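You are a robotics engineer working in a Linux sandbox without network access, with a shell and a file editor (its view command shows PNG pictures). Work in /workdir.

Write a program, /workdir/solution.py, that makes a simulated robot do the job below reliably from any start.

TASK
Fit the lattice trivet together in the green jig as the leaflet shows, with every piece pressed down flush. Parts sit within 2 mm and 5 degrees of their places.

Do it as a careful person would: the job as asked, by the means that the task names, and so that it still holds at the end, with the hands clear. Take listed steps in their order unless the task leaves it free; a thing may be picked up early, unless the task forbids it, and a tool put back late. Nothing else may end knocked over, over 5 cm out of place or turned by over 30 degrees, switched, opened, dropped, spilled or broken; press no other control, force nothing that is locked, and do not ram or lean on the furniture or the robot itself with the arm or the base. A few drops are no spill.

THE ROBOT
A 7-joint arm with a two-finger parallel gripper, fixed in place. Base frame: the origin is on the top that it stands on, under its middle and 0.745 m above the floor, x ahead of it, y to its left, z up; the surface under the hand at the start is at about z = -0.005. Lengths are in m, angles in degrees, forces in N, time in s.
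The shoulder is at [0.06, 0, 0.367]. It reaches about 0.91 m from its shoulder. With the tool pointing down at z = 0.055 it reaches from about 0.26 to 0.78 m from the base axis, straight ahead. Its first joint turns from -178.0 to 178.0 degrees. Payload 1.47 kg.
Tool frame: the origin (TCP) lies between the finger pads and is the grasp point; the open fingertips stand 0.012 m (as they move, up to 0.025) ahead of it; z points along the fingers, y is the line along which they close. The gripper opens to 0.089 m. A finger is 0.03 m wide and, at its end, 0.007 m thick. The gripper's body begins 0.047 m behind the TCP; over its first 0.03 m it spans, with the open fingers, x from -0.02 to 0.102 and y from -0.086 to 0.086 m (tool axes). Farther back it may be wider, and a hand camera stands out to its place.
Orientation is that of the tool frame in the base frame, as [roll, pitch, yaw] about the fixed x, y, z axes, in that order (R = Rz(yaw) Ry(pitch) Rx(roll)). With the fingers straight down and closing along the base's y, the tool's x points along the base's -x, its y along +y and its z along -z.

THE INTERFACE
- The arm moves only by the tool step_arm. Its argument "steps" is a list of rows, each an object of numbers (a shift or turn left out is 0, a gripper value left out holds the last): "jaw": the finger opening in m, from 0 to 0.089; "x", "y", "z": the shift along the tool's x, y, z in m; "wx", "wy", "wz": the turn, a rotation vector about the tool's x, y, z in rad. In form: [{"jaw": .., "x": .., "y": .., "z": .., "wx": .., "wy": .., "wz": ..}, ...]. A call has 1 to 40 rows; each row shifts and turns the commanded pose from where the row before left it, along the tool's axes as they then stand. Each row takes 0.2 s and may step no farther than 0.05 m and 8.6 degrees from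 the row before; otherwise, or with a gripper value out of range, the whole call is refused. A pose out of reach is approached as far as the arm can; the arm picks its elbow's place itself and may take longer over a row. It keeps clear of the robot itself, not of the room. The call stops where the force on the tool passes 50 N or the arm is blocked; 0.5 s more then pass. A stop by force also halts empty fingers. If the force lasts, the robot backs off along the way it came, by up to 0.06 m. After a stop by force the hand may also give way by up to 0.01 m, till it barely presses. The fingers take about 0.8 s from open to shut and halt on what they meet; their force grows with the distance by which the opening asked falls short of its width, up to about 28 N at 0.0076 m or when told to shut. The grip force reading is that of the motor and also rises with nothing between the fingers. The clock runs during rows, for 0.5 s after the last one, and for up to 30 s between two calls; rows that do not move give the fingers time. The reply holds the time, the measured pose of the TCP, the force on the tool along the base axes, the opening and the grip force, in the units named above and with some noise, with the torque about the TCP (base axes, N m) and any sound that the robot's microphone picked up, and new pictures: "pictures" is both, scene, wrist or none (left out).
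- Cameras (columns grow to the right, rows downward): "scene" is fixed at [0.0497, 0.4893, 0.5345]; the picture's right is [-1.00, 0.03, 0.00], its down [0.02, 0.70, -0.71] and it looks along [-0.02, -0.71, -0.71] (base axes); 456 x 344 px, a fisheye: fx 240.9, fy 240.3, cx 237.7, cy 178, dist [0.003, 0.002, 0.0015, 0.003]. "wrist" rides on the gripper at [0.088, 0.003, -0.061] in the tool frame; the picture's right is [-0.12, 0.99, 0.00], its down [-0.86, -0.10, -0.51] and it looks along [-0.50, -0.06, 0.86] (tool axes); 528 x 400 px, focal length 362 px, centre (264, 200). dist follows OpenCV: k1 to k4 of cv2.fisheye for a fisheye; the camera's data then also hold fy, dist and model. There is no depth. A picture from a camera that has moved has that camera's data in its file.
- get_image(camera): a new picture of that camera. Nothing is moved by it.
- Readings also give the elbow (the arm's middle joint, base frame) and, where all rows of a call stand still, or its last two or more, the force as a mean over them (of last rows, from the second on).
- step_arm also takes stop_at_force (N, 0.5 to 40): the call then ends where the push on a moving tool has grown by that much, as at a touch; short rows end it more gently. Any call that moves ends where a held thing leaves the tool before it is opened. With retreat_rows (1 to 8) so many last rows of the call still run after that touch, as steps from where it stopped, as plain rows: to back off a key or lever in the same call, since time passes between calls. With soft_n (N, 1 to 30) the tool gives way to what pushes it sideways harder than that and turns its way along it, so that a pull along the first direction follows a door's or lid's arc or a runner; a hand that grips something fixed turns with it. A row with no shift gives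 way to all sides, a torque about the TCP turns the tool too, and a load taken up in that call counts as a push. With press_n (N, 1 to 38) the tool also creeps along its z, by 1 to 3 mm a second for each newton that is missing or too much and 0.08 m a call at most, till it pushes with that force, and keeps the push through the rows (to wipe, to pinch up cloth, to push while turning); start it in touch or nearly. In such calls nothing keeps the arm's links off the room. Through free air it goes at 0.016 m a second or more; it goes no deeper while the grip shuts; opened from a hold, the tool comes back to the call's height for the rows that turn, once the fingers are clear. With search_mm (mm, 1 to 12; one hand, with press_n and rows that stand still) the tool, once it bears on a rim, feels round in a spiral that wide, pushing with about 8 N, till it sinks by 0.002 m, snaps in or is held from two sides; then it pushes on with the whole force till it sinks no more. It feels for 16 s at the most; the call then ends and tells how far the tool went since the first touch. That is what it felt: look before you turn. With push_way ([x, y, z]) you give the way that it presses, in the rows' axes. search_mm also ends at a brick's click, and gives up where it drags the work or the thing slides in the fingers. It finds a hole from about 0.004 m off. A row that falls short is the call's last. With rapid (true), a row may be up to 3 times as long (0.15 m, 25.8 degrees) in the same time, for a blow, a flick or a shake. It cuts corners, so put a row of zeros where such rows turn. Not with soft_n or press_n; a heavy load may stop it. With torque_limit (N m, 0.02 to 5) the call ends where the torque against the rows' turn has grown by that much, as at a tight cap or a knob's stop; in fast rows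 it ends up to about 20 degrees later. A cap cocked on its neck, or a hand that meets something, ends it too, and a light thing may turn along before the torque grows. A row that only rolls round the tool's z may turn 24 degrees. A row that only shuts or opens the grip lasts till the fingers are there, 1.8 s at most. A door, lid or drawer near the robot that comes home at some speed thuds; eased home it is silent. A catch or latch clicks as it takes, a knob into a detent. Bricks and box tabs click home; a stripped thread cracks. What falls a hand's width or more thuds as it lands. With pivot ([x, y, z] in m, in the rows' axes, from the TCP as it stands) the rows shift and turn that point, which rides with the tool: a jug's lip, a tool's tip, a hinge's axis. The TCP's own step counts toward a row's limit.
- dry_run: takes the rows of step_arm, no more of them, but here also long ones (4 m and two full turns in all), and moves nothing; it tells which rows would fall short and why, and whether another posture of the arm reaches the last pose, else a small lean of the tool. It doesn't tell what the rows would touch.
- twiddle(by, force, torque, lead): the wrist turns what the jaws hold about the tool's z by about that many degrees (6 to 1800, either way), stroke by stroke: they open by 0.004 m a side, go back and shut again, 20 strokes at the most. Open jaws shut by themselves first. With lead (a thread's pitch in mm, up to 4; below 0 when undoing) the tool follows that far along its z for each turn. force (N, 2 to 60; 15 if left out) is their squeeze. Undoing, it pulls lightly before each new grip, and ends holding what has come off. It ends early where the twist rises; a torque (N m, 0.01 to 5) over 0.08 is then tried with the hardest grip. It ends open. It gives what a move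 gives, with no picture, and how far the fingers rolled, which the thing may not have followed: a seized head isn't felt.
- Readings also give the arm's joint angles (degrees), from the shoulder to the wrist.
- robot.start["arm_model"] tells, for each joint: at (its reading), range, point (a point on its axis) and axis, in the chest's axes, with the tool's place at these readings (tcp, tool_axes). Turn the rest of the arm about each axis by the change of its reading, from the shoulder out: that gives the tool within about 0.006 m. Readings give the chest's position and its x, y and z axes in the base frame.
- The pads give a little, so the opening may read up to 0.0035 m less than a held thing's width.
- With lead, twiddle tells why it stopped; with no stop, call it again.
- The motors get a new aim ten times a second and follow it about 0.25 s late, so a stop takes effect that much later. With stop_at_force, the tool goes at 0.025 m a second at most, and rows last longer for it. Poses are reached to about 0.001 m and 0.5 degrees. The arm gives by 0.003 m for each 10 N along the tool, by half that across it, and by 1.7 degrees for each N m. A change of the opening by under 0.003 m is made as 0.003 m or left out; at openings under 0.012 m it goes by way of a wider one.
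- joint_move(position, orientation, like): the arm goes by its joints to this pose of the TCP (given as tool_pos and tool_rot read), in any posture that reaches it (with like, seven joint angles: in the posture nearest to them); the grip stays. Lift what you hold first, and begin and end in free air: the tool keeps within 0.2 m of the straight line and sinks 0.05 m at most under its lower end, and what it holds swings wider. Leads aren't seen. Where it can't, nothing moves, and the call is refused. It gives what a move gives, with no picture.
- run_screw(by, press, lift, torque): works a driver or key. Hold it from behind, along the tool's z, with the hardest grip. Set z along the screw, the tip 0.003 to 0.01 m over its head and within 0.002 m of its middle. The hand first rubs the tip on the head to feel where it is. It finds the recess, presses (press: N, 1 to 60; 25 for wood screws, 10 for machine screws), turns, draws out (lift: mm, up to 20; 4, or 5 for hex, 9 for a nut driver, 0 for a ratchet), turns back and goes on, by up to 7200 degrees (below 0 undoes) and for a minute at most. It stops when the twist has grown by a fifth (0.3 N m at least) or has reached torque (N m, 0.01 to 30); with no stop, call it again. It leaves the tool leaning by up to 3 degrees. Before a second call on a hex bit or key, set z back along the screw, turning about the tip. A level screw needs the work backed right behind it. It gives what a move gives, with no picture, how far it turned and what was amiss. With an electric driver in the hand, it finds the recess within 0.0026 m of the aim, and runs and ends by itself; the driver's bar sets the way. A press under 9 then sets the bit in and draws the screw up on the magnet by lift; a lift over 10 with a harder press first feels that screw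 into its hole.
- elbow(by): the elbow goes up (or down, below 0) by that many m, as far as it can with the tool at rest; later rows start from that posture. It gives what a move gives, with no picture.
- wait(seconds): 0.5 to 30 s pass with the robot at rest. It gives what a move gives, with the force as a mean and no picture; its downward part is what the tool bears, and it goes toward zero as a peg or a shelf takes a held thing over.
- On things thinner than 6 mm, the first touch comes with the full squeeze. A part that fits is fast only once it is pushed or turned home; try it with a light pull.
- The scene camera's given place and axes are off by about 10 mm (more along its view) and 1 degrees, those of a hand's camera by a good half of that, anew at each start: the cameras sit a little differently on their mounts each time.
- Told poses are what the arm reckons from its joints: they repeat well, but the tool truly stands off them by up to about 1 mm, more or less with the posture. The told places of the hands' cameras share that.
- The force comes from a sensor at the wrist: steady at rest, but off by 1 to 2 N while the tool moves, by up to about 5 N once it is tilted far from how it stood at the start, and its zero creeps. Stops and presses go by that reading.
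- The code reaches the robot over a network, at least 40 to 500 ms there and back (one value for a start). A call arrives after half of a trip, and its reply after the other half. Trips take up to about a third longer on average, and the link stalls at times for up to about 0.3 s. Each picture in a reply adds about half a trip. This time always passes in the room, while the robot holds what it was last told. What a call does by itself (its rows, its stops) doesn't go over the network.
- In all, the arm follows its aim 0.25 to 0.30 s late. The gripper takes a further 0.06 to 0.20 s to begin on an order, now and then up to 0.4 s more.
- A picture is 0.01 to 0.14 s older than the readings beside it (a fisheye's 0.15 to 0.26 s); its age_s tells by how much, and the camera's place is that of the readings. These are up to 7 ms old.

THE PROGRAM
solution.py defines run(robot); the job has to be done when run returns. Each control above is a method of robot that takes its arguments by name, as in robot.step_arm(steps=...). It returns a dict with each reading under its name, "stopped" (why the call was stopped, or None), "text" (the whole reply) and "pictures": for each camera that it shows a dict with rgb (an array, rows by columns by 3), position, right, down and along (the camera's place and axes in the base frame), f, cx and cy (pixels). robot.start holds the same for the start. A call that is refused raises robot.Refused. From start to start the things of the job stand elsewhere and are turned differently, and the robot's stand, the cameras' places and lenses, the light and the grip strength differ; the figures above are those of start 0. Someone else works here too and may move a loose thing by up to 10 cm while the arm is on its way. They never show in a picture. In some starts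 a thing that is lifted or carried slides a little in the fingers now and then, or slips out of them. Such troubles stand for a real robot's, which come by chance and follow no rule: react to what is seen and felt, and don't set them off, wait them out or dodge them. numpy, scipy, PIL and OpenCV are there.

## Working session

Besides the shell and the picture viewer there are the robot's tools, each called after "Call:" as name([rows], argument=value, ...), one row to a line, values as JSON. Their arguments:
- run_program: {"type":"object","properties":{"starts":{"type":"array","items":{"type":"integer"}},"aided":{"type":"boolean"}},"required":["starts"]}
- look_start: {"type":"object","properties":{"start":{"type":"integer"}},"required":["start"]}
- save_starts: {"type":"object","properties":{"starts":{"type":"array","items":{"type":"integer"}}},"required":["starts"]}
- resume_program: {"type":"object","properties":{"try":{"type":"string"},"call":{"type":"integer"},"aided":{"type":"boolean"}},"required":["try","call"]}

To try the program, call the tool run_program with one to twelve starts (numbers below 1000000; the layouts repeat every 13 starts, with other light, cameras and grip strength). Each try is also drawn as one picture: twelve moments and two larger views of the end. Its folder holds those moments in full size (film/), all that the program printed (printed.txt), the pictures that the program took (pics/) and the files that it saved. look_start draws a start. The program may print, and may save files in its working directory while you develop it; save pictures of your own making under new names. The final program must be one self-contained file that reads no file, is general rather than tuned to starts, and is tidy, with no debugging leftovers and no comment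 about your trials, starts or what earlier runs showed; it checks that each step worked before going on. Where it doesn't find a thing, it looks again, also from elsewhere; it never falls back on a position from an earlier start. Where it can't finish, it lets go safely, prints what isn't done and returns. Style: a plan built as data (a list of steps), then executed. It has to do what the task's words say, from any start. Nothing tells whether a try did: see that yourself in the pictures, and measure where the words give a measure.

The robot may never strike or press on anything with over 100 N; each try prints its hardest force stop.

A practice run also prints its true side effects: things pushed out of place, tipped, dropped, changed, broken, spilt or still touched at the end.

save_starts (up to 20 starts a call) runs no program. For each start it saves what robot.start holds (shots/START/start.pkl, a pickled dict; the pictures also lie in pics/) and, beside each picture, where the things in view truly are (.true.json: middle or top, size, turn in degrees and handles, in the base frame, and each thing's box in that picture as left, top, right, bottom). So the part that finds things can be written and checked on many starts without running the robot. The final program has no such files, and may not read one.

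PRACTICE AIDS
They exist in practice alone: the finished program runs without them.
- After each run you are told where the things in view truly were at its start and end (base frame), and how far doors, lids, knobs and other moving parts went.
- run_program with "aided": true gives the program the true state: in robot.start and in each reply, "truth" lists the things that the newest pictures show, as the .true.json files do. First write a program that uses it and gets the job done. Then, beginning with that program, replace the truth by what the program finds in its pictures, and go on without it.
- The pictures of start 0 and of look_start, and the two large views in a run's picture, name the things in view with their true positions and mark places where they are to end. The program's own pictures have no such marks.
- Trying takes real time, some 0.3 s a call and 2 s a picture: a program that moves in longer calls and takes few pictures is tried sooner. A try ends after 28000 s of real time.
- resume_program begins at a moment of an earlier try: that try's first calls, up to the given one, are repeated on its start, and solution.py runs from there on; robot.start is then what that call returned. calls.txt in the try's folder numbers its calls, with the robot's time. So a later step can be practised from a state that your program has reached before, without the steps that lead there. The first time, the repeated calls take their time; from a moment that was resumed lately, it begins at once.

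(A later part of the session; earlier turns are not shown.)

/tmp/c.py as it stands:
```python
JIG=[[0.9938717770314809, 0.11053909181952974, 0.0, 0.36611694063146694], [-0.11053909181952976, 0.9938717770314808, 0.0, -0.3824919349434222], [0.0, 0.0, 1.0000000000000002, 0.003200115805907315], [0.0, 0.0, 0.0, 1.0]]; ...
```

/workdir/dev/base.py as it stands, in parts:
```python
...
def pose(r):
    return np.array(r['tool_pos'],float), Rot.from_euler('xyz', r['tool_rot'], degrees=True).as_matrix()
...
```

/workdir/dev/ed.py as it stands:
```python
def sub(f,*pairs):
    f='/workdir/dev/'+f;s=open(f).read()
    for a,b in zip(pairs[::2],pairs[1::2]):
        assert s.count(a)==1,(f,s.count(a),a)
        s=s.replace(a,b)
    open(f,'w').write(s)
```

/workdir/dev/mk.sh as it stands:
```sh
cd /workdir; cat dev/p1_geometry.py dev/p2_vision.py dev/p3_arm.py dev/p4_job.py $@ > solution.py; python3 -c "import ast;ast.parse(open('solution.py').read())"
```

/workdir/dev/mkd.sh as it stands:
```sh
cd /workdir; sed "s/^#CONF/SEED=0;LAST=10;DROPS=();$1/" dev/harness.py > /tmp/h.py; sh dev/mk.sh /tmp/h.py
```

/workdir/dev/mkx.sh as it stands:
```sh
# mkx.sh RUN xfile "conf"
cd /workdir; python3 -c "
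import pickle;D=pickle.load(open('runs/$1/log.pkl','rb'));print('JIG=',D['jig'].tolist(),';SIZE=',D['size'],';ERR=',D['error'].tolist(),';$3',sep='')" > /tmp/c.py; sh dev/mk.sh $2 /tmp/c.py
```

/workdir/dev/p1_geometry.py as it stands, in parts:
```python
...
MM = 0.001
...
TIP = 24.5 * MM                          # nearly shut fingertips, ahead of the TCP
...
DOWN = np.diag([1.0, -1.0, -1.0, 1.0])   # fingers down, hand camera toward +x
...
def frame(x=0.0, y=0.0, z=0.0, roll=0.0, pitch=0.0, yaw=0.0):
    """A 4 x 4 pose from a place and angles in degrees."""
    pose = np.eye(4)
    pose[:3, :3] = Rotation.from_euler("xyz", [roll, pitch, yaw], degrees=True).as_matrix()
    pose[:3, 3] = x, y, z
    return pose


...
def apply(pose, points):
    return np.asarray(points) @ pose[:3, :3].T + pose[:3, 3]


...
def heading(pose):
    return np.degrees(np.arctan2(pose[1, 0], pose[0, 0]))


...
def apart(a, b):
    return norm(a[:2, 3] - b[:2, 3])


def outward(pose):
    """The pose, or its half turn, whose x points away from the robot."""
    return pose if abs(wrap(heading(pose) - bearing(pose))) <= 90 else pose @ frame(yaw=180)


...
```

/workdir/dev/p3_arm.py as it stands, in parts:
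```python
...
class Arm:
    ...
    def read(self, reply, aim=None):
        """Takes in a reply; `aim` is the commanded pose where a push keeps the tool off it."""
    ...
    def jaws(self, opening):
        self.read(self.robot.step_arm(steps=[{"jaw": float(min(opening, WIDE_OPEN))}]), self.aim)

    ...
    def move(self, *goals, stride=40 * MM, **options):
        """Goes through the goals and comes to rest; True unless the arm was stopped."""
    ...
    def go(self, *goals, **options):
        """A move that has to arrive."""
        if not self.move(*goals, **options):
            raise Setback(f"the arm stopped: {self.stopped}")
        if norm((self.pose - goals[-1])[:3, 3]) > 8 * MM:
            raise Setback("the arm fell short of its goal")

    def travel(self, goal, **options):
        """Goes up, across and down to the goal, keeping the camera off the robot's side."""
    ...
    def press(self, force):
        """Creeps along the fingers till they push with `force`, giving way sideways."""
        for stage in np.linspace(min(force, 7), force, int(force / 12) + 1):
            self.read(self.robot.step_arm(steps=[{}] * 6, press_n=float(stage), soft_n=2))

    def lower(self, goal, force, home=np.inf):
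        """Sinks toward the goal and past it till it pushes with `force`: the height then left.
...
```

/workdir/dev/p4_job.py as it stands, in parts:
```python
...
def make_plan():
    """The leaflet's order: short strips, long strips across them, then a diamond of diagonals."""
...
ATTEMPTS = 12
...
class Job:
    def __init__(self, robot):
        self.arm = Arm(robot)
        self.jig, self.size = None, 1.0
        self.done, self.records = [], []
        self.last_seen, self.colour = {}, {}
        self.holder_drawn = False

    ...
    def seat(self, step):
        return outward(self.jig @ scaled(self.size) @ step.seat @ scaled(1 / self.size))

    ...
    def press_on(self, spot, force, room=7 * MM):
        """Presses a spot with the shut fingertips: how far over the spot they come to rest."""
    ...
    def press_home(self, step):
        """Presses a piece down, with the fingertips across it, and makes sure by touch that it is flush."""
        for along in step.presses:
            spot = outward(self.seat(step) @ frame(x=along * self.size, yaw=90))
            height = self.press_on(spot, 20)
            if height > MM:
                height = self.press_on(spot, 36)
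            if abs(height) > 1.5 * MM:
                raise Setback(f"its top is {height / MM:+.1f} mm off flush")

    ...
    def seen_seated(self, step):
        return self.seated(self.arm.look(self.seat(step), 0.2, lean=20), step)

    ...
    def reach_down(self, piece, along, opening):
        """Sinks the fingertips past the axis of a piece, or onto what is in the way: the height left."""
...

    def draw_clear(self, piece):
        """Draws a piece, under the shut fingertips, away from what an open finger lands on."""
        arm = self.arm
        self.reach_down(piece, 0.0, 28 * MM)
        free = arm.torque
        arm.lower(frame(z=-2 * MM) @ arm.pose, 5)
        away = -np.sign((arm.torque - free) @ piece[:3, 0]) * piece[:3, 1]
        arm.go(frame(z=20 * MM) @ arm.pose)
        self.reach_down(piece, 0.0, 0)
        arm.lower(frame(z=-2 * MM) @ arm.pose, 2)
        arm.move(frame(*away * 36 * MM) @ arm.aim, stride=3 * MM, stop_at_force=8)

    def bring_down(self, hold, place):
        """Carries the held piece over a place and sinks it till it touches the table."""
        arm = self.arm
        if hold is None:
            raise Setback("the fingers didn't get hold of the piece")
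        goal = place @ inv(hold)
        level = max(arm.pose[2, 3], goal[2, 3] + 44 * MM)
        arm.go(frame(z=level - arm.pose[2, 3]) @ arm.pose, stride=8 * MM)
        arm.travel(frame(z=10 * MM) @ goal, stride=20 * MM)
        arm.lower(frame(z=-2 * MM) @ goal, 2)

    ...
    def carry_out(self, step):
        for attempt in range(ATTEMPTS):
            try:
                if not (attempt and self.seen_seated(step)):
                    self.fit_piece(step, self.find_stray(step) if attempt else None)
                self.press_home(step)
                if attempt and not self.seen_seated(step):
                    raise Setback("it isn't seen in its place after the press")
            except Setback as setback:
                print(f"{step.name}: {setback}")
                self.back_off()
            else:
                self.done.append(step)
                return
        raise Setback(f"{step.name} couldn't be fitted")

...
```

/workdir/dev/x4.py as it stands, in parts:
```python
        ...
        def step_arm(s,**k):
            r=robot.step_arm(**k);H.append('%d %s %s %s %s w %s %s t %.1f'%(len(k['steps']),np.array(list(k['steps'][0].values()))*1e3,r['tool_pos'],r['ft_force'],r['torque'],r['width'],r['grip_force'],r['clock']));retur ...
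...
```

Call:
run_program(starts=[206,213,214,215,216,217], aided=true)

```text
start 206: the program ran to its end; ended at 1292 s after 944 calls; force stops 0; side effects: none; picture: runs/073_start206/film.png
truly, at the start (base frame, m): short trivet strip middle [0.69, -0.039, 0.015], turned 161.0 degrees; long trivet strip middle [0.732, -0.312, 0.015], turned 20.0 degrees; short trivet strip middle [0.675, -0.083, 0.015], turned 161.0 degrees; long trivet strip middle [0.748, -0.355, 0.015], turned 20.0 degrees; short trivet strip middle [0.652, -0.123, 0.015], turned 162.0 degrees; long trivet strip middle [0.764, -0.398, 0.015], turned 20.0 degrees; pale diagonal middle [0.263, -0.281, 0.015], turned 7.0 degrees; pale diagonal middle [0.269, -0.326, 0.015], turned 7.0 degrees; pale diagonal middle [0.275, -0.372, 0.015], turned 7.0 degrees; pale diagonal middle [0.28, -0.418, 0.015], turned 7.0 degrees; diagonal holder middle [0.272, -0.349, 0.004], turned -173.0 degrees; leaflet middle [0.469, -0.549, 0.123], turned -173.0 degrees; worn sleeve middle [0.059, -0.304, 0.032], turned -169.0 degrees; short strip holder middle [0.675, -0.083, 0.004], turned 161.0 degrees
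truly, at the end (base frame, m): short trivet strip middle [0.552, -0.316, 0.017], turned 96.0 degrees; long trivet strip middle [0.499, -0.322, 0.017], turned 6.0 degrees; short trivet strip middle [0.499, -0.322, 0.017], turned 96.0 degrees; long trivet strip middle [0.505, -0.374, 0.017], turned 7.0 degrees; short trivet strip middle [0.446, -0.328, 0.017], turned 96.0 degrees; long trivet strip middle [0.493, -0.269, 0.017], turned 6.0 degrees; pale diagonal middle [0.523, -0.292, 0.017], turned -39.0 degrees; pale diagonal middle [0.529, -0.345, 0.017], turned 52.0 degrees; pale diagonal middle [0.476, -0.351, 0.017], turned -38.0 degrees; pale diagonal middle [0.47, -0.298, 0.017], turned 51.0 degrees; leaflet middle [0.469, -0.549, 0.123], turned -173.0 degrees; long strip holder middle [0.742, -0.324, 0.004], turned -171.0 degrees; diagonal holder middle [0.272, -0.35, 0.004], turned -173.0 degrees; short strip holder middle [0.676, -0.083, 0.004], turned 161.0 degrees
long strip 1: its top is +4.2 mm off flush
long strip 1: its top is +4.0 mm off flush
The trivet is fitted together and pressed flush.

start 213: the program ran to its end; ended at 1609 s after 1185 calls; force stops 0; side effects: none; picture: runs/073_start213/film.png
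truly, at the start (base frame, m): short trivet strip middle [0.602, -0.087, 0.014], turned -157.0 degrees; long trivet strip middle [0.729, -0.268, 0.014], turned 3.0 degrees; short trivet strip middle [0.608, -0.131, 0.014], turned -157.0 degrees; long trivet strip middle [0.732, -0.311, 0.014], turned 3.0 degrees; short trivet strip middle [0.635, -0.165, 0.014], turned -157.0 degrees; long trivet strip middle [0.734, -0.353, 0.014], turned 3.0 degrees; pale diagonal middle [0.248, -0.259, 0.014], turned -4.0 degrees; pale diagonal middle [0.244, -0.301, 0.014], turned -4.0 degrees; pale diagonal middle [0.241, -0.344, 0.014], turned -4.0 degrees; pale diagonal middle [0.238, -0.386, 0.014], turned -4.0 degrees; diagonal holder middle [0.243, -0.323, 0.003], turned 176.0 degrees; worn sleeve middle [0.076, -0.309, 0.033], turned 175.0 degrees; leaflet middle [0.427, -0.55, 0.126], turned -177.0 degrees
truly, at the end (base frame, m): short trivet strip middle [0.45, -0.335, 0.015], turned 96.0 degrees; long trivet strip middle [0.499, -0.329, 0.015], turned 6.0 degrees; short trivet strip middle [0.499, -0.329, 0.015], turned 96.0 degrees; long trivet strip middle [0.504, -0.378, 0.015], turned 6.0 degrees; short trivet strip middle [0.548, -0.324, 0.015], turned 96.0 degrees; long trivet strip middle [0.493, -0.28, 0.015], turned 6.0 degrees; pale diagonal middle [0.526, -0.351, 0.015], turned 51.0 degrees; pale diagonal middle [0.521, -0.302, 0.015], turned -39.0 degrees; pale diagonal middle [0.477, -0.357, 0.015], turned -38.0 degrees; pale diagonal middle [0.472, -0.308, 0.015], turned 51.0 degrees; leaflet middle [0.427, -0.55, 0.126], turned -177.0 degrees; diagonal holder middle [0.243, -0.318, 0.003], turned 176.0 degrees; long strip holder middle [0.732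, -0.311, 0.003], turned -176.0 degrees; short strip holder middle [0.619, -0.126, 0.003], turned -157.0 degrees; worn sleeve middle [0.076, -0.309, 0.033], turned 175.0 degrees
diagonal 4: the arm stopped: stopped in row 6: the held thing left the tool; the commanded pose is now the measured one
The trivet is fitted together and pressed flush.

start 214: the program ran to its end; ended at 2649 s after 1376 calls; force stops 1, the hardest at 50 N; side effects: none; picture: runs/073_start214/film.png
truly, at the start (base frame, m): short trivet strip middle [0.594, -0.237, 0.012], turned -161.0 degrees; long trivet strip middle [0.656, -0.481, 0.012], turned -9.0 degrees; short trivet strip middle [0.609, -0.282, 0.012], turned -161.0 degrees; long trivet strip middle [0.648, -0.528, 0.012], turned -9.0 degrees; short trivet strip middle [0.625, -0.327, 0.012], turned -161.0 degrees; long trivet strip middle [0.64, -0.575, 0.012], turned -9.0 degrees; pale diagonal middle [0.188, -0.278, 0.012], turned 171.0 degrees; pale diagonal middle [0.182, -0.325, 0.012], turned -8.0 degrees; pale diagonal middle [0.176, -0.372, 0.012], turned -8.0 degrees; pale diagonal middle [0.169, -0.419, 0.012], turned -8.0 degrees; diagonal holder middle [0.179, -0.349, 0.0], turned 172.0 degrees; short strip holder middle [0.609, -0.282, 0.0], turned -161.0 degrees
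truly, at the end (base frame, m): short trivet strip middle [0.312, -0.376, 0.014], turned 84.0 degrees; long trivet strip middle [0.367, -0.382, 0.014], turned -6.0 degrees; short trivet strip middle [0.367, -0.382, 0.014], turned 84.0 degrees; long trivet strip middle [0.361, -0.436, 0.014], turned -6.0 degrees; short trivet strip middle [0.421, -0.388, 0.014], turned 84.0 degrees; long trivet strip middle [0.373, -0.328, 0.014], turned -6.0 degrees; pale diagonal middle [0.238, -0.332, -0.005], turned 83.0 degrees; pale diagonal middle [0.169, -0.326, 0.012], turned -8.0 degrees; pale diagonal middle [0.172, -0.374, 0.012], turned -6.0 degrees; pale diagonal middle [0.167, -0.421, 0.012], turned -6.0 degrees; diagonal holder middle [0.175, -0.35, 0.0], turned 174.0 degrees; leaflet middle [0.234, -0.571, 0.118], turned 172.0 degrees; worn sleeve middle [-0.031, -0.275, 0.027], turned 141.0 degrees; short strip holder middle [0.609, -0.282, 0.0], turned -161.0 degrees
diagonal 1: the fingers found no hold where the piece lay
diagonal 1: the fingers found no hold where the piece lay
diagonal 1: its top is -18.9 mm off flush
diagonal 1: the fingers found no hold where the piece lay
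diagonal 1: the fingers found no hold where the piece lay
diagonal 1: the fingers found no hold where the piece lay
diagonal 1: the fingers found no hold where the piece lay
diagonal 1: the fingers found no hold where the piece lay
diagonal 1: the fingers found no hold where the piece lay
diagonal 1: the fingers found no hold where the piece lay
diagonal 1: the fingers found no hold where the piece lay
Stopped: diagonal 1 couldn't be fitted. Not done: diagonal 1, diagonal 2, diagonal 3, diagonal 4.

start 215: the program ran to its end; ended at 1692 s after 1034 calls; force stops 0; side effects: none; picture: runs/073_start215/film.png
truly, at the start (base frame, m): short trivet strip middle [0.572, 0.397, 0.011], turned -171.0 degrees; long trivet strip middle [0.816, 0.203, 0.011], turned 14.0 degrees; short trivet strip middle [0.578, 0.355, 0.011], turned -171.0 degrees; long trivet strip middle [0.826, 0.163, 0.011], turned 14.0 degrees; short trivet strip middle [0.584, 0.314, 0.011], turned -171.0 degrees; long trivet strip middle [0.837, 0.122, 0.011], turned 14.0 degrees; pale diagonal middle [0.318, 0.121, 0.011], turned 36.0 degrees; pale diagonal middle [0.342, 0.087, 0.011], turned 36.0 degrees; pale diagonal middle [0.367, 0.053, 0.011], turned 36.0 degrees; pale diagonal middle [0.391, 0.019, 0.011], turned 36.0 degrees; short strip holder middle [0.578, 0.355, 0.001], turned -171.0 degrees; diagonal holder middle [0.355, 0.07, 0.001], turned -144.0 degrees
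truly, at the end (base frame, m): short trivet strip middle [0.655, 0.099, 0.013], turned 130.0 degrees; long trivet strip middle [0.618, 0.068, 0.013], turned 40.0 degrees; short trivet strip middle [0.618, 0.068, 0.013], turned 130.0 degrees; long trivet strip middle [0.649, 0.031, 0.013], turned 40.0 degrees; short trivet strip middle [0.581, 0.037, 0.013], turned 130.0 degrees; long trivet strip middle [0.587, 0.105, 0.013], turned 40.0 degrees; pale diagonal middle [0.652, 0.065, 0.013], turned 85.0 degrees; pale diagonal middle [0.621, 0.102, 0.013], turned -6.0 degrees; pale diagonal middle [0.615, 0.034, 0.013], turned -5.0 degrees; pale diagonal middle [0.584, 0.071, 0.013], turned 85.0 degrees; leaflet middle [0.7, -0.143, 0.118], turned -144.0 degrees; long strip holder middle [0.826, 0.162, 0.001], turned -166.0 degrees; diagonal holder middle [0.354, 0.069, 0.001], turned -145.0 degrees; short strip holder middle [0.578, 0.356, 0.001], turned -171.0 degrees; worn sleeve middle [0.248, -0.13, 0.03], turned -167.0 degrees
The trivet is fitted together and pressed flush.

start 216: the program ran to its end; ended at 1640 s after 1118 calls; force stops 0; side effects: none; picture: runs/073_start216/film.png
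truly, at the start (base frame, m): short trivet strip middle [0.731, -0.035, 0.014], turned 171.0 degrees; long trivet strip middle [0.776, -0.272, 0.014], turned -11.0 degrees; short trivet strip middle [0.715, -0.078, 0.014], turned 171.0 degrees; long trivet strip middle [0.767, -0.315, 0.014], turned -11.0 degrees; short trivet strip middle [0.709, -0.121, 0.014], turned 171.0 degrees; long trivet strip middle [0.758, -0.358, 0.014], turned -11.0 degrees; pale diagonal middle [0.277, -0.113, 0.014], turned -14.0 degrees; pale diagonal middle [0.266, -0.156, 0.014], turned -14.0 degrees; pale diagonal middle [0.256, -0.199, 0.014], turned -14.0 degrees; pale diagonal middle [0.245, -0.242, 0.014], turned -14.0 degrees; leaflet middle [0.455, -0.529, 0.122], turned -173.0 degrees; diagonal holder middle [0.261, -0.177, 0.004], turned 166.0 degrees
truly, at the end (base frame, m): short trivet strip middle [0.57, -0.303, 0.016], turned 97.0 degrees; long trivet strip middle [0.519, -0.309, 0.016], turned 7.0 degrees; short trivet strip middle [0.469, -0.315, 0.016], turned 97.0 degrees; long trivet strip middle [0.525, -0.359, 0.016], turned 7.0 degrees; short trivet strip middle [0.519, -0.309, 0.016], turned 96.0 degrees; long trivet strip middle [0.514, -0.258, 0.016], turned 7.0 degrees; pale diagonal middle [0.548, -0.331, 0.016], turned 52.0 degrees; pale diagonal middle [0.542, -0.28, 0.016], turned -39.0 degrees; pale diagonal middle [0.497, -0.337, 0.016], turned -38.0 degrees; pale diagonal middle [0.491, -0.286, 0.016], turned 51.0 degrees; leaflet middle [0.455, -0.529, 0.122], turned -173.0 degrees; long strip holder middle [0.767, -0.315, 0.004], turned 169.0 degrees; diagonal holder middle [0.261, -0.177, 0.004], turned 166.0 degrees; short strip holder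 middle [0.716, -0.077, 0.004], turned 172.0 degrees
diagonal 4: the fingers found no hold where the piece lay
The trivet is fitted together and pressed flush.

start 217: the program ran to its end; ended at 1586 s after 1199 calls; force stops 0; side effects: none; picture: runs/073_start217/film.png
truly, at the start (base frame, m): short trivet strip middle [0.694, -0.119, 0.014], turned 168.0 degrees; long trivet strip middle [0.698, -0.373, 0.014], turned -9.0 degrees; short trivet strip middle [0.685, -0.161, 0.014], turned 168.0 degrees; long trivet strip middle [0.692, -0.416, 0.014], turned -9.0 degrees; short trivet strip middle [0.67, -0.202, 0.014], turned 168.0 degrees; long trivet strip middle [0.685, -0.458, 0.014], turned -9.0 degrees; pale diagonal middle [0.247, -0.228, 0.014], turned -38.0 degrees; pale diagonal middle [0.221, -0.262, 0.014], turned -38.0 degrees; pale diagonal middle [0.195, -0.296, 0.014], turned -38.0 degrees; pale diagonal middle [0.168, -0.329, 0.014], turned 141.0 degrees; worn sleeve middle [0.048, -0.299, 0.033], turned -146.0 degrees; diagonal holder middle [0.208, -0.279, 0.004], turned 142.0 degrees; leaflet middle [0.35, -0.591, 0.123], turned 180.0 degrees; drum washer middle [-0.184, -0.285, 0.119], turned -180.0 degrees; new sleeve middle [-0.183, -0.285, 0.078], turned -180.0 degrees
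truly, at the end (base frame, m): short trivet strip middle [0.457, -0.372, 0.016], turned 90.0 degrees; long trivet strip middle [0.457, -0.372, 0.016], turned 0.0 degrees; short trivet strip middle [0.506, -0.372, 0.016], turned 90.0 degrees; long trivet strip middle [0.457, -0.421, 0.016], turned 0.0 degrees; short trivet strip middle [0.407, -0.372, 0.016], turned -90.0 degrees; long trivet strip middle [0.456, -0.322, 0.016], turned 0.0 degrees; pale diagonal middle [0.482, -0.397, 0.016], turned 45.0 degrees; pale diagonal middle [0.482, -0.347, 0.016], turned -45.0 degrees; pale diagonal middle [0.432, -0.397, 0.016], turned -44.0 degrees; pale diagonal middle [0.432, -0.348, 0.016], turned -135.0 degrees; leaflet middle [0.35, -0.591, 0.123], turned 180.0 degrees; diagonal holder middle [0.207, -0.28, 0.004], turned 142.0 degrees; long strip holder middle [0.692, -0.416, 0.004], turned 171.0 degrees; short strip holder middle [0.686, -0.161, 0.004], turned 168.0 degrees; worn sleeve middle [0.048, -0.299, 0.033], turned -146.0 degrees
short strip 1: the arm stopped: stopped in row 5: the held thing left the tool; the commanded pose is now the measured one
short strip 1: the arm stopped: stopped in row 17: the held thing left the tool; the commanded pose is now the measured one
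diagonal 1: the arm stopped: stopped in row 5: the held thing left the tool; the commanded pose is now the measured one
The trivet is fitted together and pressed flush.
```

```bash
cd /workdir && awk '/===== long strip 1/,/===== long strip 2/' runs/073_start206/out.txt | grep -v "measure upright" | tail -27 | cut -c1-170; echo; awk '/===== short strip 3/,/===== long strip 1/' runs/066_start215/out.txt | grep -v "measure upright" | tail -18 | cut -c1-170; grep -B2 "press 36" runs/05*/out.txt runs/06*/out.txt runs/07*/out.txt | cut -c6-80
```

```text
 view 36 call 247 t 347.4 [-50.3, 37.9, 13.9, 115.8, 4.7, 17.6, -51.4]
  measure insert held long [0.   0.04 0.   0.   0.16] sup 0.87 ends 0.00 n 38 TRUE [0.2 0.4 0.5] yaw -0 tilt 0
  seat [ 0.   -0.26 -0.22] 0.06
  lower feel 7 left 4.1 off [ 0.34 -0.32] F [-1.49  1.08  8.  ] T [0.01 0.19 0.06] call 263
 view 37 call 268 t 368.5 [-51.0, 35.2, 14.4, 116.5, 5.0, 19.8, -51.4]
  measure seated long [ 0.97 -0.63  0.73  0.09  0.37] sup 0.90 ends 0.50 n 124 TRUE [-0.3 -0.1  4.8] yaw -0 tilt 4
  pressF 20 [-0.7  0.9 17.4]
  press 20 4.2 call 273
  pressF 36 [-1.4  1.3 35.1]
  press 36 4.2 call 279
long strip 1: its top is +4.2 mm off flush
 view 38 call 287 t 400.0 [-61.6, 21.0, 21.4, 134.4, -42.2, 7.8, 34.3]
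  measure seated long [ 0.19  0.58  0.42 -0.12  0.19] sup 0.77 ends 0.50 n 124 TRUE [-0.5 -1.2  5.1] yaw 0 tilt 4
  pressF 20 [-1.3  1.3 18.8]
  press 20 4.2 call 292
  pressF 36 [-0.2  0.3 34.4]
  press 36 4.0 call 298
long strip 1: its top is +4.0 mm off flush
 view 39 call 307 t 432.1 [-61.8, 21.0, 21.5, 134.4, -41.4, 7.8, 33.6]
  measure seated long [-0.72  0.01 -0.39 -0.47  0.06] sup 0.93 ends 1.00 n 124 TRUE [-0.5  0.5 -0.1] yaw 0 tilt 0
  pressF 20 [-0.7  0.2 17.7]
  press 20 -0.0 call 312
  pressF 20 [-2.3  1.  18.8]
  press 20 0.1 call 316
 view 40 call 322 t 455.9 [-60.4, 20.7, 20.3, 134.6, -39.6, 7.5, 32.0]
  measure seated long [-0.17 -0.46 -0.53 -0.35 -0.03] sup 0.96 ends 1.00 n 124 TRUE [-0.1  0.9  0.1] yaw 0 tilt 0
===== long strip 2 call 322

  lower bring_down 2 left -6.1 off [-0.5  -0.19] F [0.07 0.08 0.5 ] T [-0.02  0.01  0.  ] call 258
 view 33 call 266 t 446.6 [44.2, 13.5, -25.3, 135.7, 14.7, 22.7, -12.6]
 view 34 call 270 t 453.1 [35.5, 30.8, -15.7, 123.8, 17.4, 27.6, -33.6]
  measure hover short [-0.02  0.06 -0.22  0.    0.06] sup 0.76 ends 0.66 n 112 TRUE [-0.7 -0.1  0.3] yaw -0 tilt 0
  hold [-0.4  0.  15.7] [180.    0.2   0. ] w 0.0057 23.4 call 273
 view 35 call 277 t 467.3 [35.1, 53.3, -31.4, 91.5, 36.2, 45.8, 37.9]
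  measure insert held short [ 0.   -0.42  0.    0.    0.02] sup 0.87 ends 1.00 n 38 TRUE [ 0.5 -0.7  0.1] yaw -0 tilt 0
  seat [-0.05 -0.19 -0.05] -0.01
  lower feel 4.5 left 0.0 off [ 0.35 -0.05] F [-1.92 -2.44  7.1 ] T [-0.08  0.   -0.03] call 287
 view 36 call 292 t 487.2 [36.7, 51.8, -33.6, 91.9, 35.9, 47.7, 38.3]
  measure seated short [ 0.52 -0.28  0.36 -0.76  0.13] sup 0.84 ends 0.56 n 112 TRUE [ 0.3 -0.6 -0.5] yaw -0 tilt 0
  pressF 20 [-1.6  0.  16.5]
  press 20 -0.3 call 297
  pressF 20 [-3.9 -1.2 19.1]
  press 20 -0.1 call 301
 view 37 call 307 t 515.6 [29.8, 27.9, -17.5, 125.9, 38.8, 9.4, -31.3]
  measure seated short [ 0.35 -0.61 -0.98 -0.07 -0.01] sup 0.89 ends 0.72 n 112 TRUE [ 0.6 -0.3  0.8] yaw 0 tilt 0
===== long strip 1 call 307
054_start121/out.txt-  press 20 7.3 call 1109
054_start121/out.txt-  pressF 36 [ 0.5 -1.  35. ]
054_start121/out.txt:  press 36 -6.8 call 1115

062_start209/out.txt-  press 20 5.0 call 452
062_start209/out.txt-  pressF 36 [ 1.  -2.  33.6]
062_start209/out.txt:  press 36 4.4 call 458

062_start211/out.txt-  press 20 7.8 call 893
062_start211/out.txt-  pressF 36 [-0.4 -1.2 33.7]
062_start211/out.txt:  press 36 -6.0 call 899

066_start206/out.txt-  press 20 6.6 call 1171
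066_start206/out.txt-  pressF 36 [-2.6  1.3 34.9]
066_start206/out.txt:  press 36 -1.9 call 1177

066_start215/out.txt-  press 20 5.1 call 202
066_start215/out.txt-  pressF 36 [-1.5 -0.4 33.6]
066_start215/out.txt:  press 36 3.4 call 208

073_start206/out.txt-  press 20 4.2 call 273
073_start206/out.txt-  pressF 36 [-1.4  1.3 35.1]
073_start206/out.txt:  press 36 4.2 call 279

073_start206/out.txt-  press 20 4.2 call 292
073_start206/out.txt-  pressF 36 [-0.2  0.3 34.4]
073_start206/out.txt:  press 36 4.0 call 298
```

```bash
cd /workdir && awk '/===== diagonal 1/,0' runs/073_start214/out.txt | grep -v "^ view\|measure upright" | head -36 | cut -c1-170; grep "stray\|50 N" runs/073_start214/out.txt | cut -c1-150; grep -B3 stray runs/073_start214/out.txt | head -4
```

```text
===== diagonal 1 call 414
  measure hover diagonal [0.22 0.69 0.06 0.   0.02] sup 0.96 ends 0.94 n 76 TRUE [-0.6  0.   0.3] yaw -0 tilt 0
  hold [ 0.86  0.   15.87] [180.    0.2   0. ] w 0.0063 27.0 call 449
   INJECT 0.28759699838767294 call 450
diagonal 1: the arm stopped: injected drop
  measure seated diagonal [ 0.4  -0.34  0.42 -0.05 -0.09] sup 0.49 ends 1.00 n 76 TRUE [  65.8 -160.6  -19.1] yaw 40 tilt 90
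  stray (array([-132.99,   39.  ,   -5.38]), array([  0.  ,   0.66, -92.07]), 'TRUE [-0.9 -0.4 -3.8] yaw -3 tilt 90')
  lower reach_down 2 left 14.4 off [0.06 0.16] F [-0.82 -0.62  7.6 ] T [-0.21 -0.05 -0.02] call 484
  pinch False w 0.0281 call 486
  lower reach_down 2 left 20.8 off [ 0.41 -0.9 ] F [ 0.2  -0.68  4.6 ] T [-0.01 -0.03  0.  ] call 492
  pinch False w 0.04 call 494
  lower reach_down 2 left 9.7 off [-0.18 -0.37] F [-0.83 -0.52  2.5 ] T [-0.01 -0.07  0.  ] call 499
  pinch False w 0.0281 call 501
  lower reach_down 2 left 10.2 off [0.02 0.55] F [-2.54 -1.27  7.8 ] T [-0.16 -0.06 -0.03] call 507
  pinch False w 0.0281 call 509
  lower reach_down 2 left 9.5 off [-0.14  0.09] F [-1.4 -0.1  2.6] T [-0.05 -0.16  0.01] call 514
  pinch False w 0.0318 call 516
  lower reach_down 2 left 10.2 off [-0.11 -0.02] F [-1.13  0.14  2.4 ] T [-0.09 -0.13  0.  ] call 521
  pinch False w 0.0318 call 523
  lower reach_down 2 left 14.4 off [0.17 0.08] F [-1.56 -0.43  7.1 ] T [-0.2  -0.15 -0.03] call 529
  lower draw_clear 5 left 1.5 off [0.79 0.11] F [-1.29 -0.89  6.9 ] T [-0.11 -0.08 -0.05] call 532
  lower reach_down 2 left -1.1 off [ 0.6  -0.06] F [-1.58 -0.93  5.3 ] T [-0.03 -0.    0.01] call 539
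  lower draw_clear 2 left 1.8 off [0.1  0.01] F [-1.59 -0.92  5.1 ] T [-0.02  0.03  0.  ] call 541
  drawn call 542
diagonal 1: the fingers found no hold where the piece lay
  measure seated diagonal [ 0.23 -0.15  0.5  -0.08  0.07] sup 0.45 ends 1.00 n 76 TRUE [  70.1 -163.4  -19.2] yaw 41 tilt 90
  stray (array([-135.25,   39.46,   -4.75]), array([  0.  ,   3.94, -93.65]), 'TRUE [ 1.5 -2.9 -4.4] yaw -0 tilt 90')
  lower reach_down 2 left 13.6 off [0.02 0.37] F [-0.63  0.1   4.2 ] T [-0.07 -0.12 -0.01] call 574
  pinch False w 0.0281 call 576
  lower reach_down 2 left 13.1 off [0.38 0.63] F [-0.54 -0.4   6.4 ] T [-0.2  -0.11 -0.02] call 582
  pinch False w 0.04 call 584
  lower reach_down 2 left 8.2 off [-0.28  0.19] F [-1.1  -0.09  2.2 ] T [-0.   -0.11 -0.03] call 589
  pinch False w 0.0281 call 591
  lower reach_down 2 left 10.8 off [-0.29 -0.07] F [-2.08 -1.47  2.8 ] T [-0.06 -0.11 -0.06] call 596
  pinch False w 0.0281 call 598
  lower reach_down 2 left 7.4 off [0.26 0.22] F [0.39 0.68 2.  ] T [ 0.   -0.13  0.01] call 603
  stray (array([-132.99,   39.  ,   -5.38]), array([  0.  ,   0.66, -92.07]), 'TRUE [-0.9 -0.4 -3.8] yaw -3 tilt 90')
  stray (array([-135.25,   39.46,   -4.75]), array([  0.  ,   3.94, -93.65]), 'TRUE [ 1.5 -2.9 -4.4] yaw -0 tilt 90')
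  stray (array([-135.08,   38.81,   -4.94]), array([  0.  ,   2.67, -91.91]), 'TRUE [ 1.5 -2.  -4.2] yaw -1 tilt 90')
  stray (array([-134.99,   38.48,   -5.  ]), array([  0.  ,   4.58, -93.62]), 'TRUE [ 1.4 -2.  -4.1] yaw 1 tilt 90')
  stray (array([-134.98,   38.36,   -4.59]), array([  0.  ,   3.5 , -90.68]), 'TRUE [ 1.1 -2.1 -4.6] yaw -2 tilt 90')
  stray (array([-133.95,   37.8 ,   -5.17]), array([  0.  ,   2.66, -91.26]), 'TRUE [ 1.1 -0.  -4. ] yaw -1 tilt 90')
  stray (array([-133.94,   37.58,   -4.68]), array([  0.  ,   2.16, -90.45]), 'TRUE [ 1.8  0.  -4.4] yaw -0 tilt 90')
   !! 1095 stopped in row 1: the force on the tool passed its limit at 50 N (the readings are from after the stop); the c
  stray (array([-133.49,   36.76,   -5.03]), array([ -0.  ,   1.02, -89.56]), 'TRUE [ 0.8  0.6 -4.2] yaw -0 tilt 90')
  stray (array([-132.88,   37.21,   -4.46]), array([ -0.  ,   1.89, -89.92]), 'TRUE [ 1.3  1.  -4.7] yaw 0 tilt 90')
  stray (array([-134.26,   37.5 ,   -5.03]), array([  0.  ,   1.88, -90.15]), 'TRUE [ 2.  -1.6 -4.1] yaw 0 tilt 90')
 view 61 call 468 t 823.3 [4.6, -33.3, -4.3, 150.4, -48.5, 65.8, 69.7]
 view 62 call 473 t 832.4 [-102.3, -44.7, 1.1, 155.5, 45.8, 64.6, -58.9]
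 view 63 call 478 t 839.9 [-52.8, 15.4, 1.7, 90.4, -0.4, 74.2, 3.1]
  stray (array([-132.99,   39.  ,   -5.38]), array([  0.  ,   0.66, -92.07]), 'TRUE [-0.9 -0.4 -3.8] yaw -3 tilt 90')
```

```bash
cd /workdir && python3 - <<'E'
exec(open('/workdir/dev/ed.py').read())
def cut(f,a,b,new=''):
    s=open('/workdir/dev/'+f).read();i=s.index(a);j=s.index(b,i);open('/workdir/dev/'+f,'w').write(s[:i]+new+s[j:])
cut('p4_job.py','    def draw_clear(','    def bring_down(','''    def free_side(self, piece):
        """The way across a piece that leads away from what an open finger lands on."""
        arm = self.arm
        self.reach_down(piece, 0.0, 28 * MM)
        free = arm.torque
        arm.lower(frame(z=-2 * MM) @ arm.pose, 5)
        away = -np.sign((arm.torque - free) @ piece[:3, 0]) * piece[:3, 1]
        arm.go(frame(z=20 * MM) @ arm.pose)
        return away

    def draw_clear(self, piece):
        """Draws a piece aside under the shut fingertips; lengthwise if that hasn't moved it before."""
        arm = self.arm
        if sum(apart(piece, place) < 15 * MM for place in self.drawn) % 2:
            axis = frame(yaw=heading(piece))[:3, 0]
            way = np.sign((piece - self.jig)[:3, 3] @ axis) * axis * 70 * MM
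        else:
            way = self.free_side(piece) * 36 * MM
        self.drawn.append(piece)
        self.reach_down(piece, 0.0, 0)
        arm.lower(frame(z=-2 * MM) @ arm.pose, 2)
        arm.move(frame(*way) @ arm.aim, stride=3 * MM, stop_at_force=8)

''')
sub('p4_job.py','self.done, self.records = [], []','self.done, self.records, self.drawn = [], [], []',
'''        for attempt in range(ATTEMPTS):
            try:
                if not (attempt and self.seen_seated(step)):
''','''        in_seat = False
        for attempt in range(ATTEMPTS):
            try:
                # A piece that is seen in its seat gets one more press before it is taken anew.
                in_seat = attempt and not in_seat and self.seen_seated(step)
                if not in_seat:
''')
E
cat > dev/x24.py <<'E'

def run(robot):
    np.set_printoptions(suppress=True,precision=1,linewidth=200)
    robot.start['pictures']=robot.get_image(camera='wrist')['pictures']
    job=Job(robot);arm=job.arm;job.jig=np.array(JIG);job.size=SIZE;arm.mount_error=np.array(ERR);self=job
    step=make_plan()[K]
    spot = outward(self.seat(step) @ frame(x=step.presses[0] * self.size, yaw=90))
    goal = spot @ frame(z=TIP) @ DOWN
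    arm.jaws(0);arm.travel(frame(z=7*MM) @ goal);arm.press(20)
    h=lambda:print((inv(spot)@arm.pose@frame(z=TIP))[:3,3]*1e3,arm.force)
    h()
    for ax in 'xy':
      for d in (1,-1,-1,1):
        arm.read(robot.step_arm(steps=[{ax:d*0.7*MM}]*3+[{}],press_n=15.0));h()
    arm.press(20);h()
    arm.move(frame(z=30*MM)@arm.pose)
E
sh dev/mkx.sh 073_start206 dev/x24.py 'K=3'
```

```text
(no output)
```

Call:
resume_program(try="073_start206", call=268, aided=true)

```text
start 206: the program ran to its end; ended at 394 s after 16 calls; force stops 0; side effects: none; picture: runs/074_start206/film.png
truly, at the start (base frame, m): short trivet strip middle [0.69, -0.039, 0.015], turned 161.0 degrees; long trivet strip middle [0.732, -0.312, 0.015], turned 20.0 degrees; short trivet strip middle [0.675, -0.083, 0.015], turned 161.0 degrees; long trivet strip middle [0.748, -0.355, 0.015], turned 20.0 degrees; short trivet strip middle [0.652, -0.123, 0.015], turned 162.0 degrees; long trivet strip middle [0.764, -0.398, 0.015], turned 20.0 degrees; pale diagonal middle [0.263, -0.281, 0.015], turned 7.0 degrees; pale diagonal middle [0.269, -0.326, 0.015], turned 7.0 degrees; pale diagonal middle [0.275, -0.372, 0.015], turned 7.0 degrees; pale diagonal middle [0.28, -0.418, 0.015], turned 7.0 degrees; diagonal holder middle [0.272, -0.349, 0.004], turned -173.0 degrees; leaflet middle [0.469, -0.549, 0.123], turned -173.0 degrees; worn sleeve middle [0.059, -0.304, 0.032], turned -169.0 degrees; short strip holder middle [0.675, -0.083, 0.004], turned 161.0 degrees
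truly, at the end (base frame, m): short trivet strip middle [0.551, -0.315, 0.017], turned 97.0 degrees; long trivet strip middle [0.499, -0.322, 0.023], turned 7.0 degrees; short trivet strip middle [0.499, -0.322, 0.017], turned 97.0 degrees; long trivet strip middle [0.742, -0.325, 0.015], turned 8.0 degrees; short trivet strip middle [0.446, -0.327, 0.017], turned 97.0 degrees; long trivet strip middle [0.749, -0.37, 0.015], turned 9.0 degrees; pale diagonal middle [0.263, -0.281, 0.015], turned 7.0 degrees; pale diagonal middle [0.269, -0.326, 0.015], turned 7.0 degrees; pale diagonal middle [0.275, -0.372, 0.015], turned 7.0 degrees; pale diagonal middle [0.28, -0.418, 0.015], turned 7.0 degrees; long strip holder middle [0.742, -0.324, 0.004], turned -171.0 degrees; leaflet middle [0.469, -0.549, 0.123], turned -173.0 degrees; diagonal holder middle [0.272, -0.349, 0.004], turned -173.0 degrees; short strip holder middle [0.676, -0.083, 0.004], turned 161.0 degrees
[-0.1  0.5  4.2] [-2.6  1.6 19.7]
[-0.1  0.5  4.2] [-0.9  2.6 14.9]
[-0.3  0.4  4.2] [ 0.6 -0.9 13.6]
[-0.6  0.5  4.2] [ 1.3 -2.2 13.9]
[-0.2  0.5  4.2] [ 0.8 -0.1 15.3]
[-0.5  0.5  4.2] [ 2.6 -0.4 14. ]
[-0.3  0.4  4.2] [-0.6 -0.2 15.7]
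[-0.2  0.4  4.2] [-1.6 -0.2 14.8]
[-0.4  0.4  4.2] [ 0.1 -0.7 13.7]
[-0.1 -0.2  4.1] [-1.5  0.2 19.1]
```

```bash
cd /workdir && cat > dev/x24.py <<'E'

def run(robot):
    np.set_printoptions(suppress=True,precision=1,linewidth=200)
    robot.start['pictures']=robot.get_image(camera='wrist')['pictures']
    job=Job(robot);arm=job.arm;job.jig=np.array(JIG);job.size=SIZE;arm.mount_error=np.array(ERR);self=job
    step=make_plan()[K]
    for t in robot.get_image(camera='wrist')['truth']:
        if 'trivet' in t['name']: print(t['name'][:5],apply(inv(self.seat(step)),t['centre'])*1e3,t['tilt'])
    for i,f in ((0,20),(1,20),(1,36),(0,36)):
        spot = outward(self.seat(step) @ frame(x=step.presses[i] * self.size, yaw=90))
        print(i,f,self.press_on(spot,f)*1e3)
E
sh dev/mkx.sh 073_start206 dev/x24.py 'K=3'
```

```text
(no output)
```

Call:
resume_program(try="073_start206", call=268, aided=true)

```text
start 206: the program ran to its end; ended at 408 s after 23 calls; force stops 0; side effects: none; picture: runs/075_start206/film.png
truly, at the start (base frame, m): short trivet strip middle [0.69, -0.039, 0.015], turned 161.0 degrees; long trivet strip middle [0.732, -0.312, 0.015], turned 20.0 degrees; short trivet strip middle [0.675, -0.083, 0.015], turned 161.0 degrees; long trivet strip middle [0.748, -0.355, 0.015], turned 20.0 degrees; short trivet strip middle [0.652, -0.123, 0.015], turned 162.0 degrees; long trivet strip middle [0.764, -0.398, 0.015], turned 20.0 degrees; pale diagonal middle [0.263, -0.281, 0.015], turned 7.0 degrees; pale diagonal middle [0.269, -0.326, 0.015], turned 7.0 degrees; pale diagonal middle [0.275, -0.372, 0.015], turned 7.0 degrees; pale diagonal middle [0.28, -0.418, 0.015], turned 7.0 degrees; diagonal holder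 middle [0.272, -0.349, 0.004], turned -173.0 degrees; leaflet middle [0.469, -0.549, 0.123], turned -173.0 degrees; worn sleeve middle [0.059, -0.304, 0.032], turned -169.0 degrees; short strip holder middle [0.675, -0.083, 0.004], turned 161.0 degrees
truly, at the end (base frame, m): short trivet strip middle [0.551, -0.315, 0.017], turned 97.0 degrees; long trivet strip middle [0.498, -0.321, 0.017], turned 7.0 degrees; short trivet strip middle [0.499, -0.321, 0.017], turned 97.0 degrees; long trivet strip middle [0.742, -0.325, 0.015], turned 8.0 degrees; short trivet strip middle [0.446, -0.327, 0.017], turned 97.0 degrees; long trivet strip middle [0.749, -0.37, 0.015], turned 9.0 degrees; pale diagonal middle [0.263, -0.281, 0.015], turned 7.0 degrees; pale diagonal middle [0.269, -0.326, 0.015], turned 7.0 degrees; pale diagonal middle [0.275, -0.372, 0.015], turned 7.0 degrees; pale diagonal middle [0.28, -0.418, 0.015], turned 7.0 degrees; long strip holder middle [0.742, -0.324, 0.004], turned -171.0 degrees; leaflet middle [0.469, -0.549, 0.123], turned -173.0 degrees; diagonal holder middle [0.272, -0.349, 0.004], turned -173.0 degrees; short strip holder middle [0.676, -0.083, 0.004], turned 161.0 degrees
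short [53.1 -0.8 -9.6] 0
long  [ 0.7 -0.7 -3.6] 4
short [-0.3 -0.6 -9.6] 0
long  [240.7 -32.1 -11.6] 0
short [-53.5   0.7  -8.6] 3
long  [242.4 -77.6 -11.6] 0
0 20 3.956020579120853
1 20 7.45602057912085
1 36 7.45602057912085
0 36 3.956020579120853
```

```bash
cd /workdir && python3 - <<'E'
exec(open('/workdir/dev/ed.py').read())
sub('p4_job.py',
'''        in_seat = False
        for attempt in range(ATTEMPTS):
            try:
                # A piece that is seen in its seat gets one more press before it is taken anew.
                in_seat = attempt and not in_seat and self.seen_seated(step)
                if not in_seat:
''','''        for attempt in range(ATTEMPTS):
            try:
                # A piece that is seen in its seat is only pressed again, but every fourth attempt takes it anew.
                if attempt % 4 == 0 or not self.seen_seated(step):
''',
'''            height = self.press_on(spot, 20)
            if height > MM:
                height = self.press_on(spot, 36)
''','''            for force in (20, 36, 36):
                height = self.press_on(spot, force)
                if height < MM:
                    break
''')
E
sh dev/mkd.sh "LAST=10;DROPS=(0,2,3,5,6);SEED=4"; awk 'length>120' dev/p*.py
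```

```text
(no output)
```

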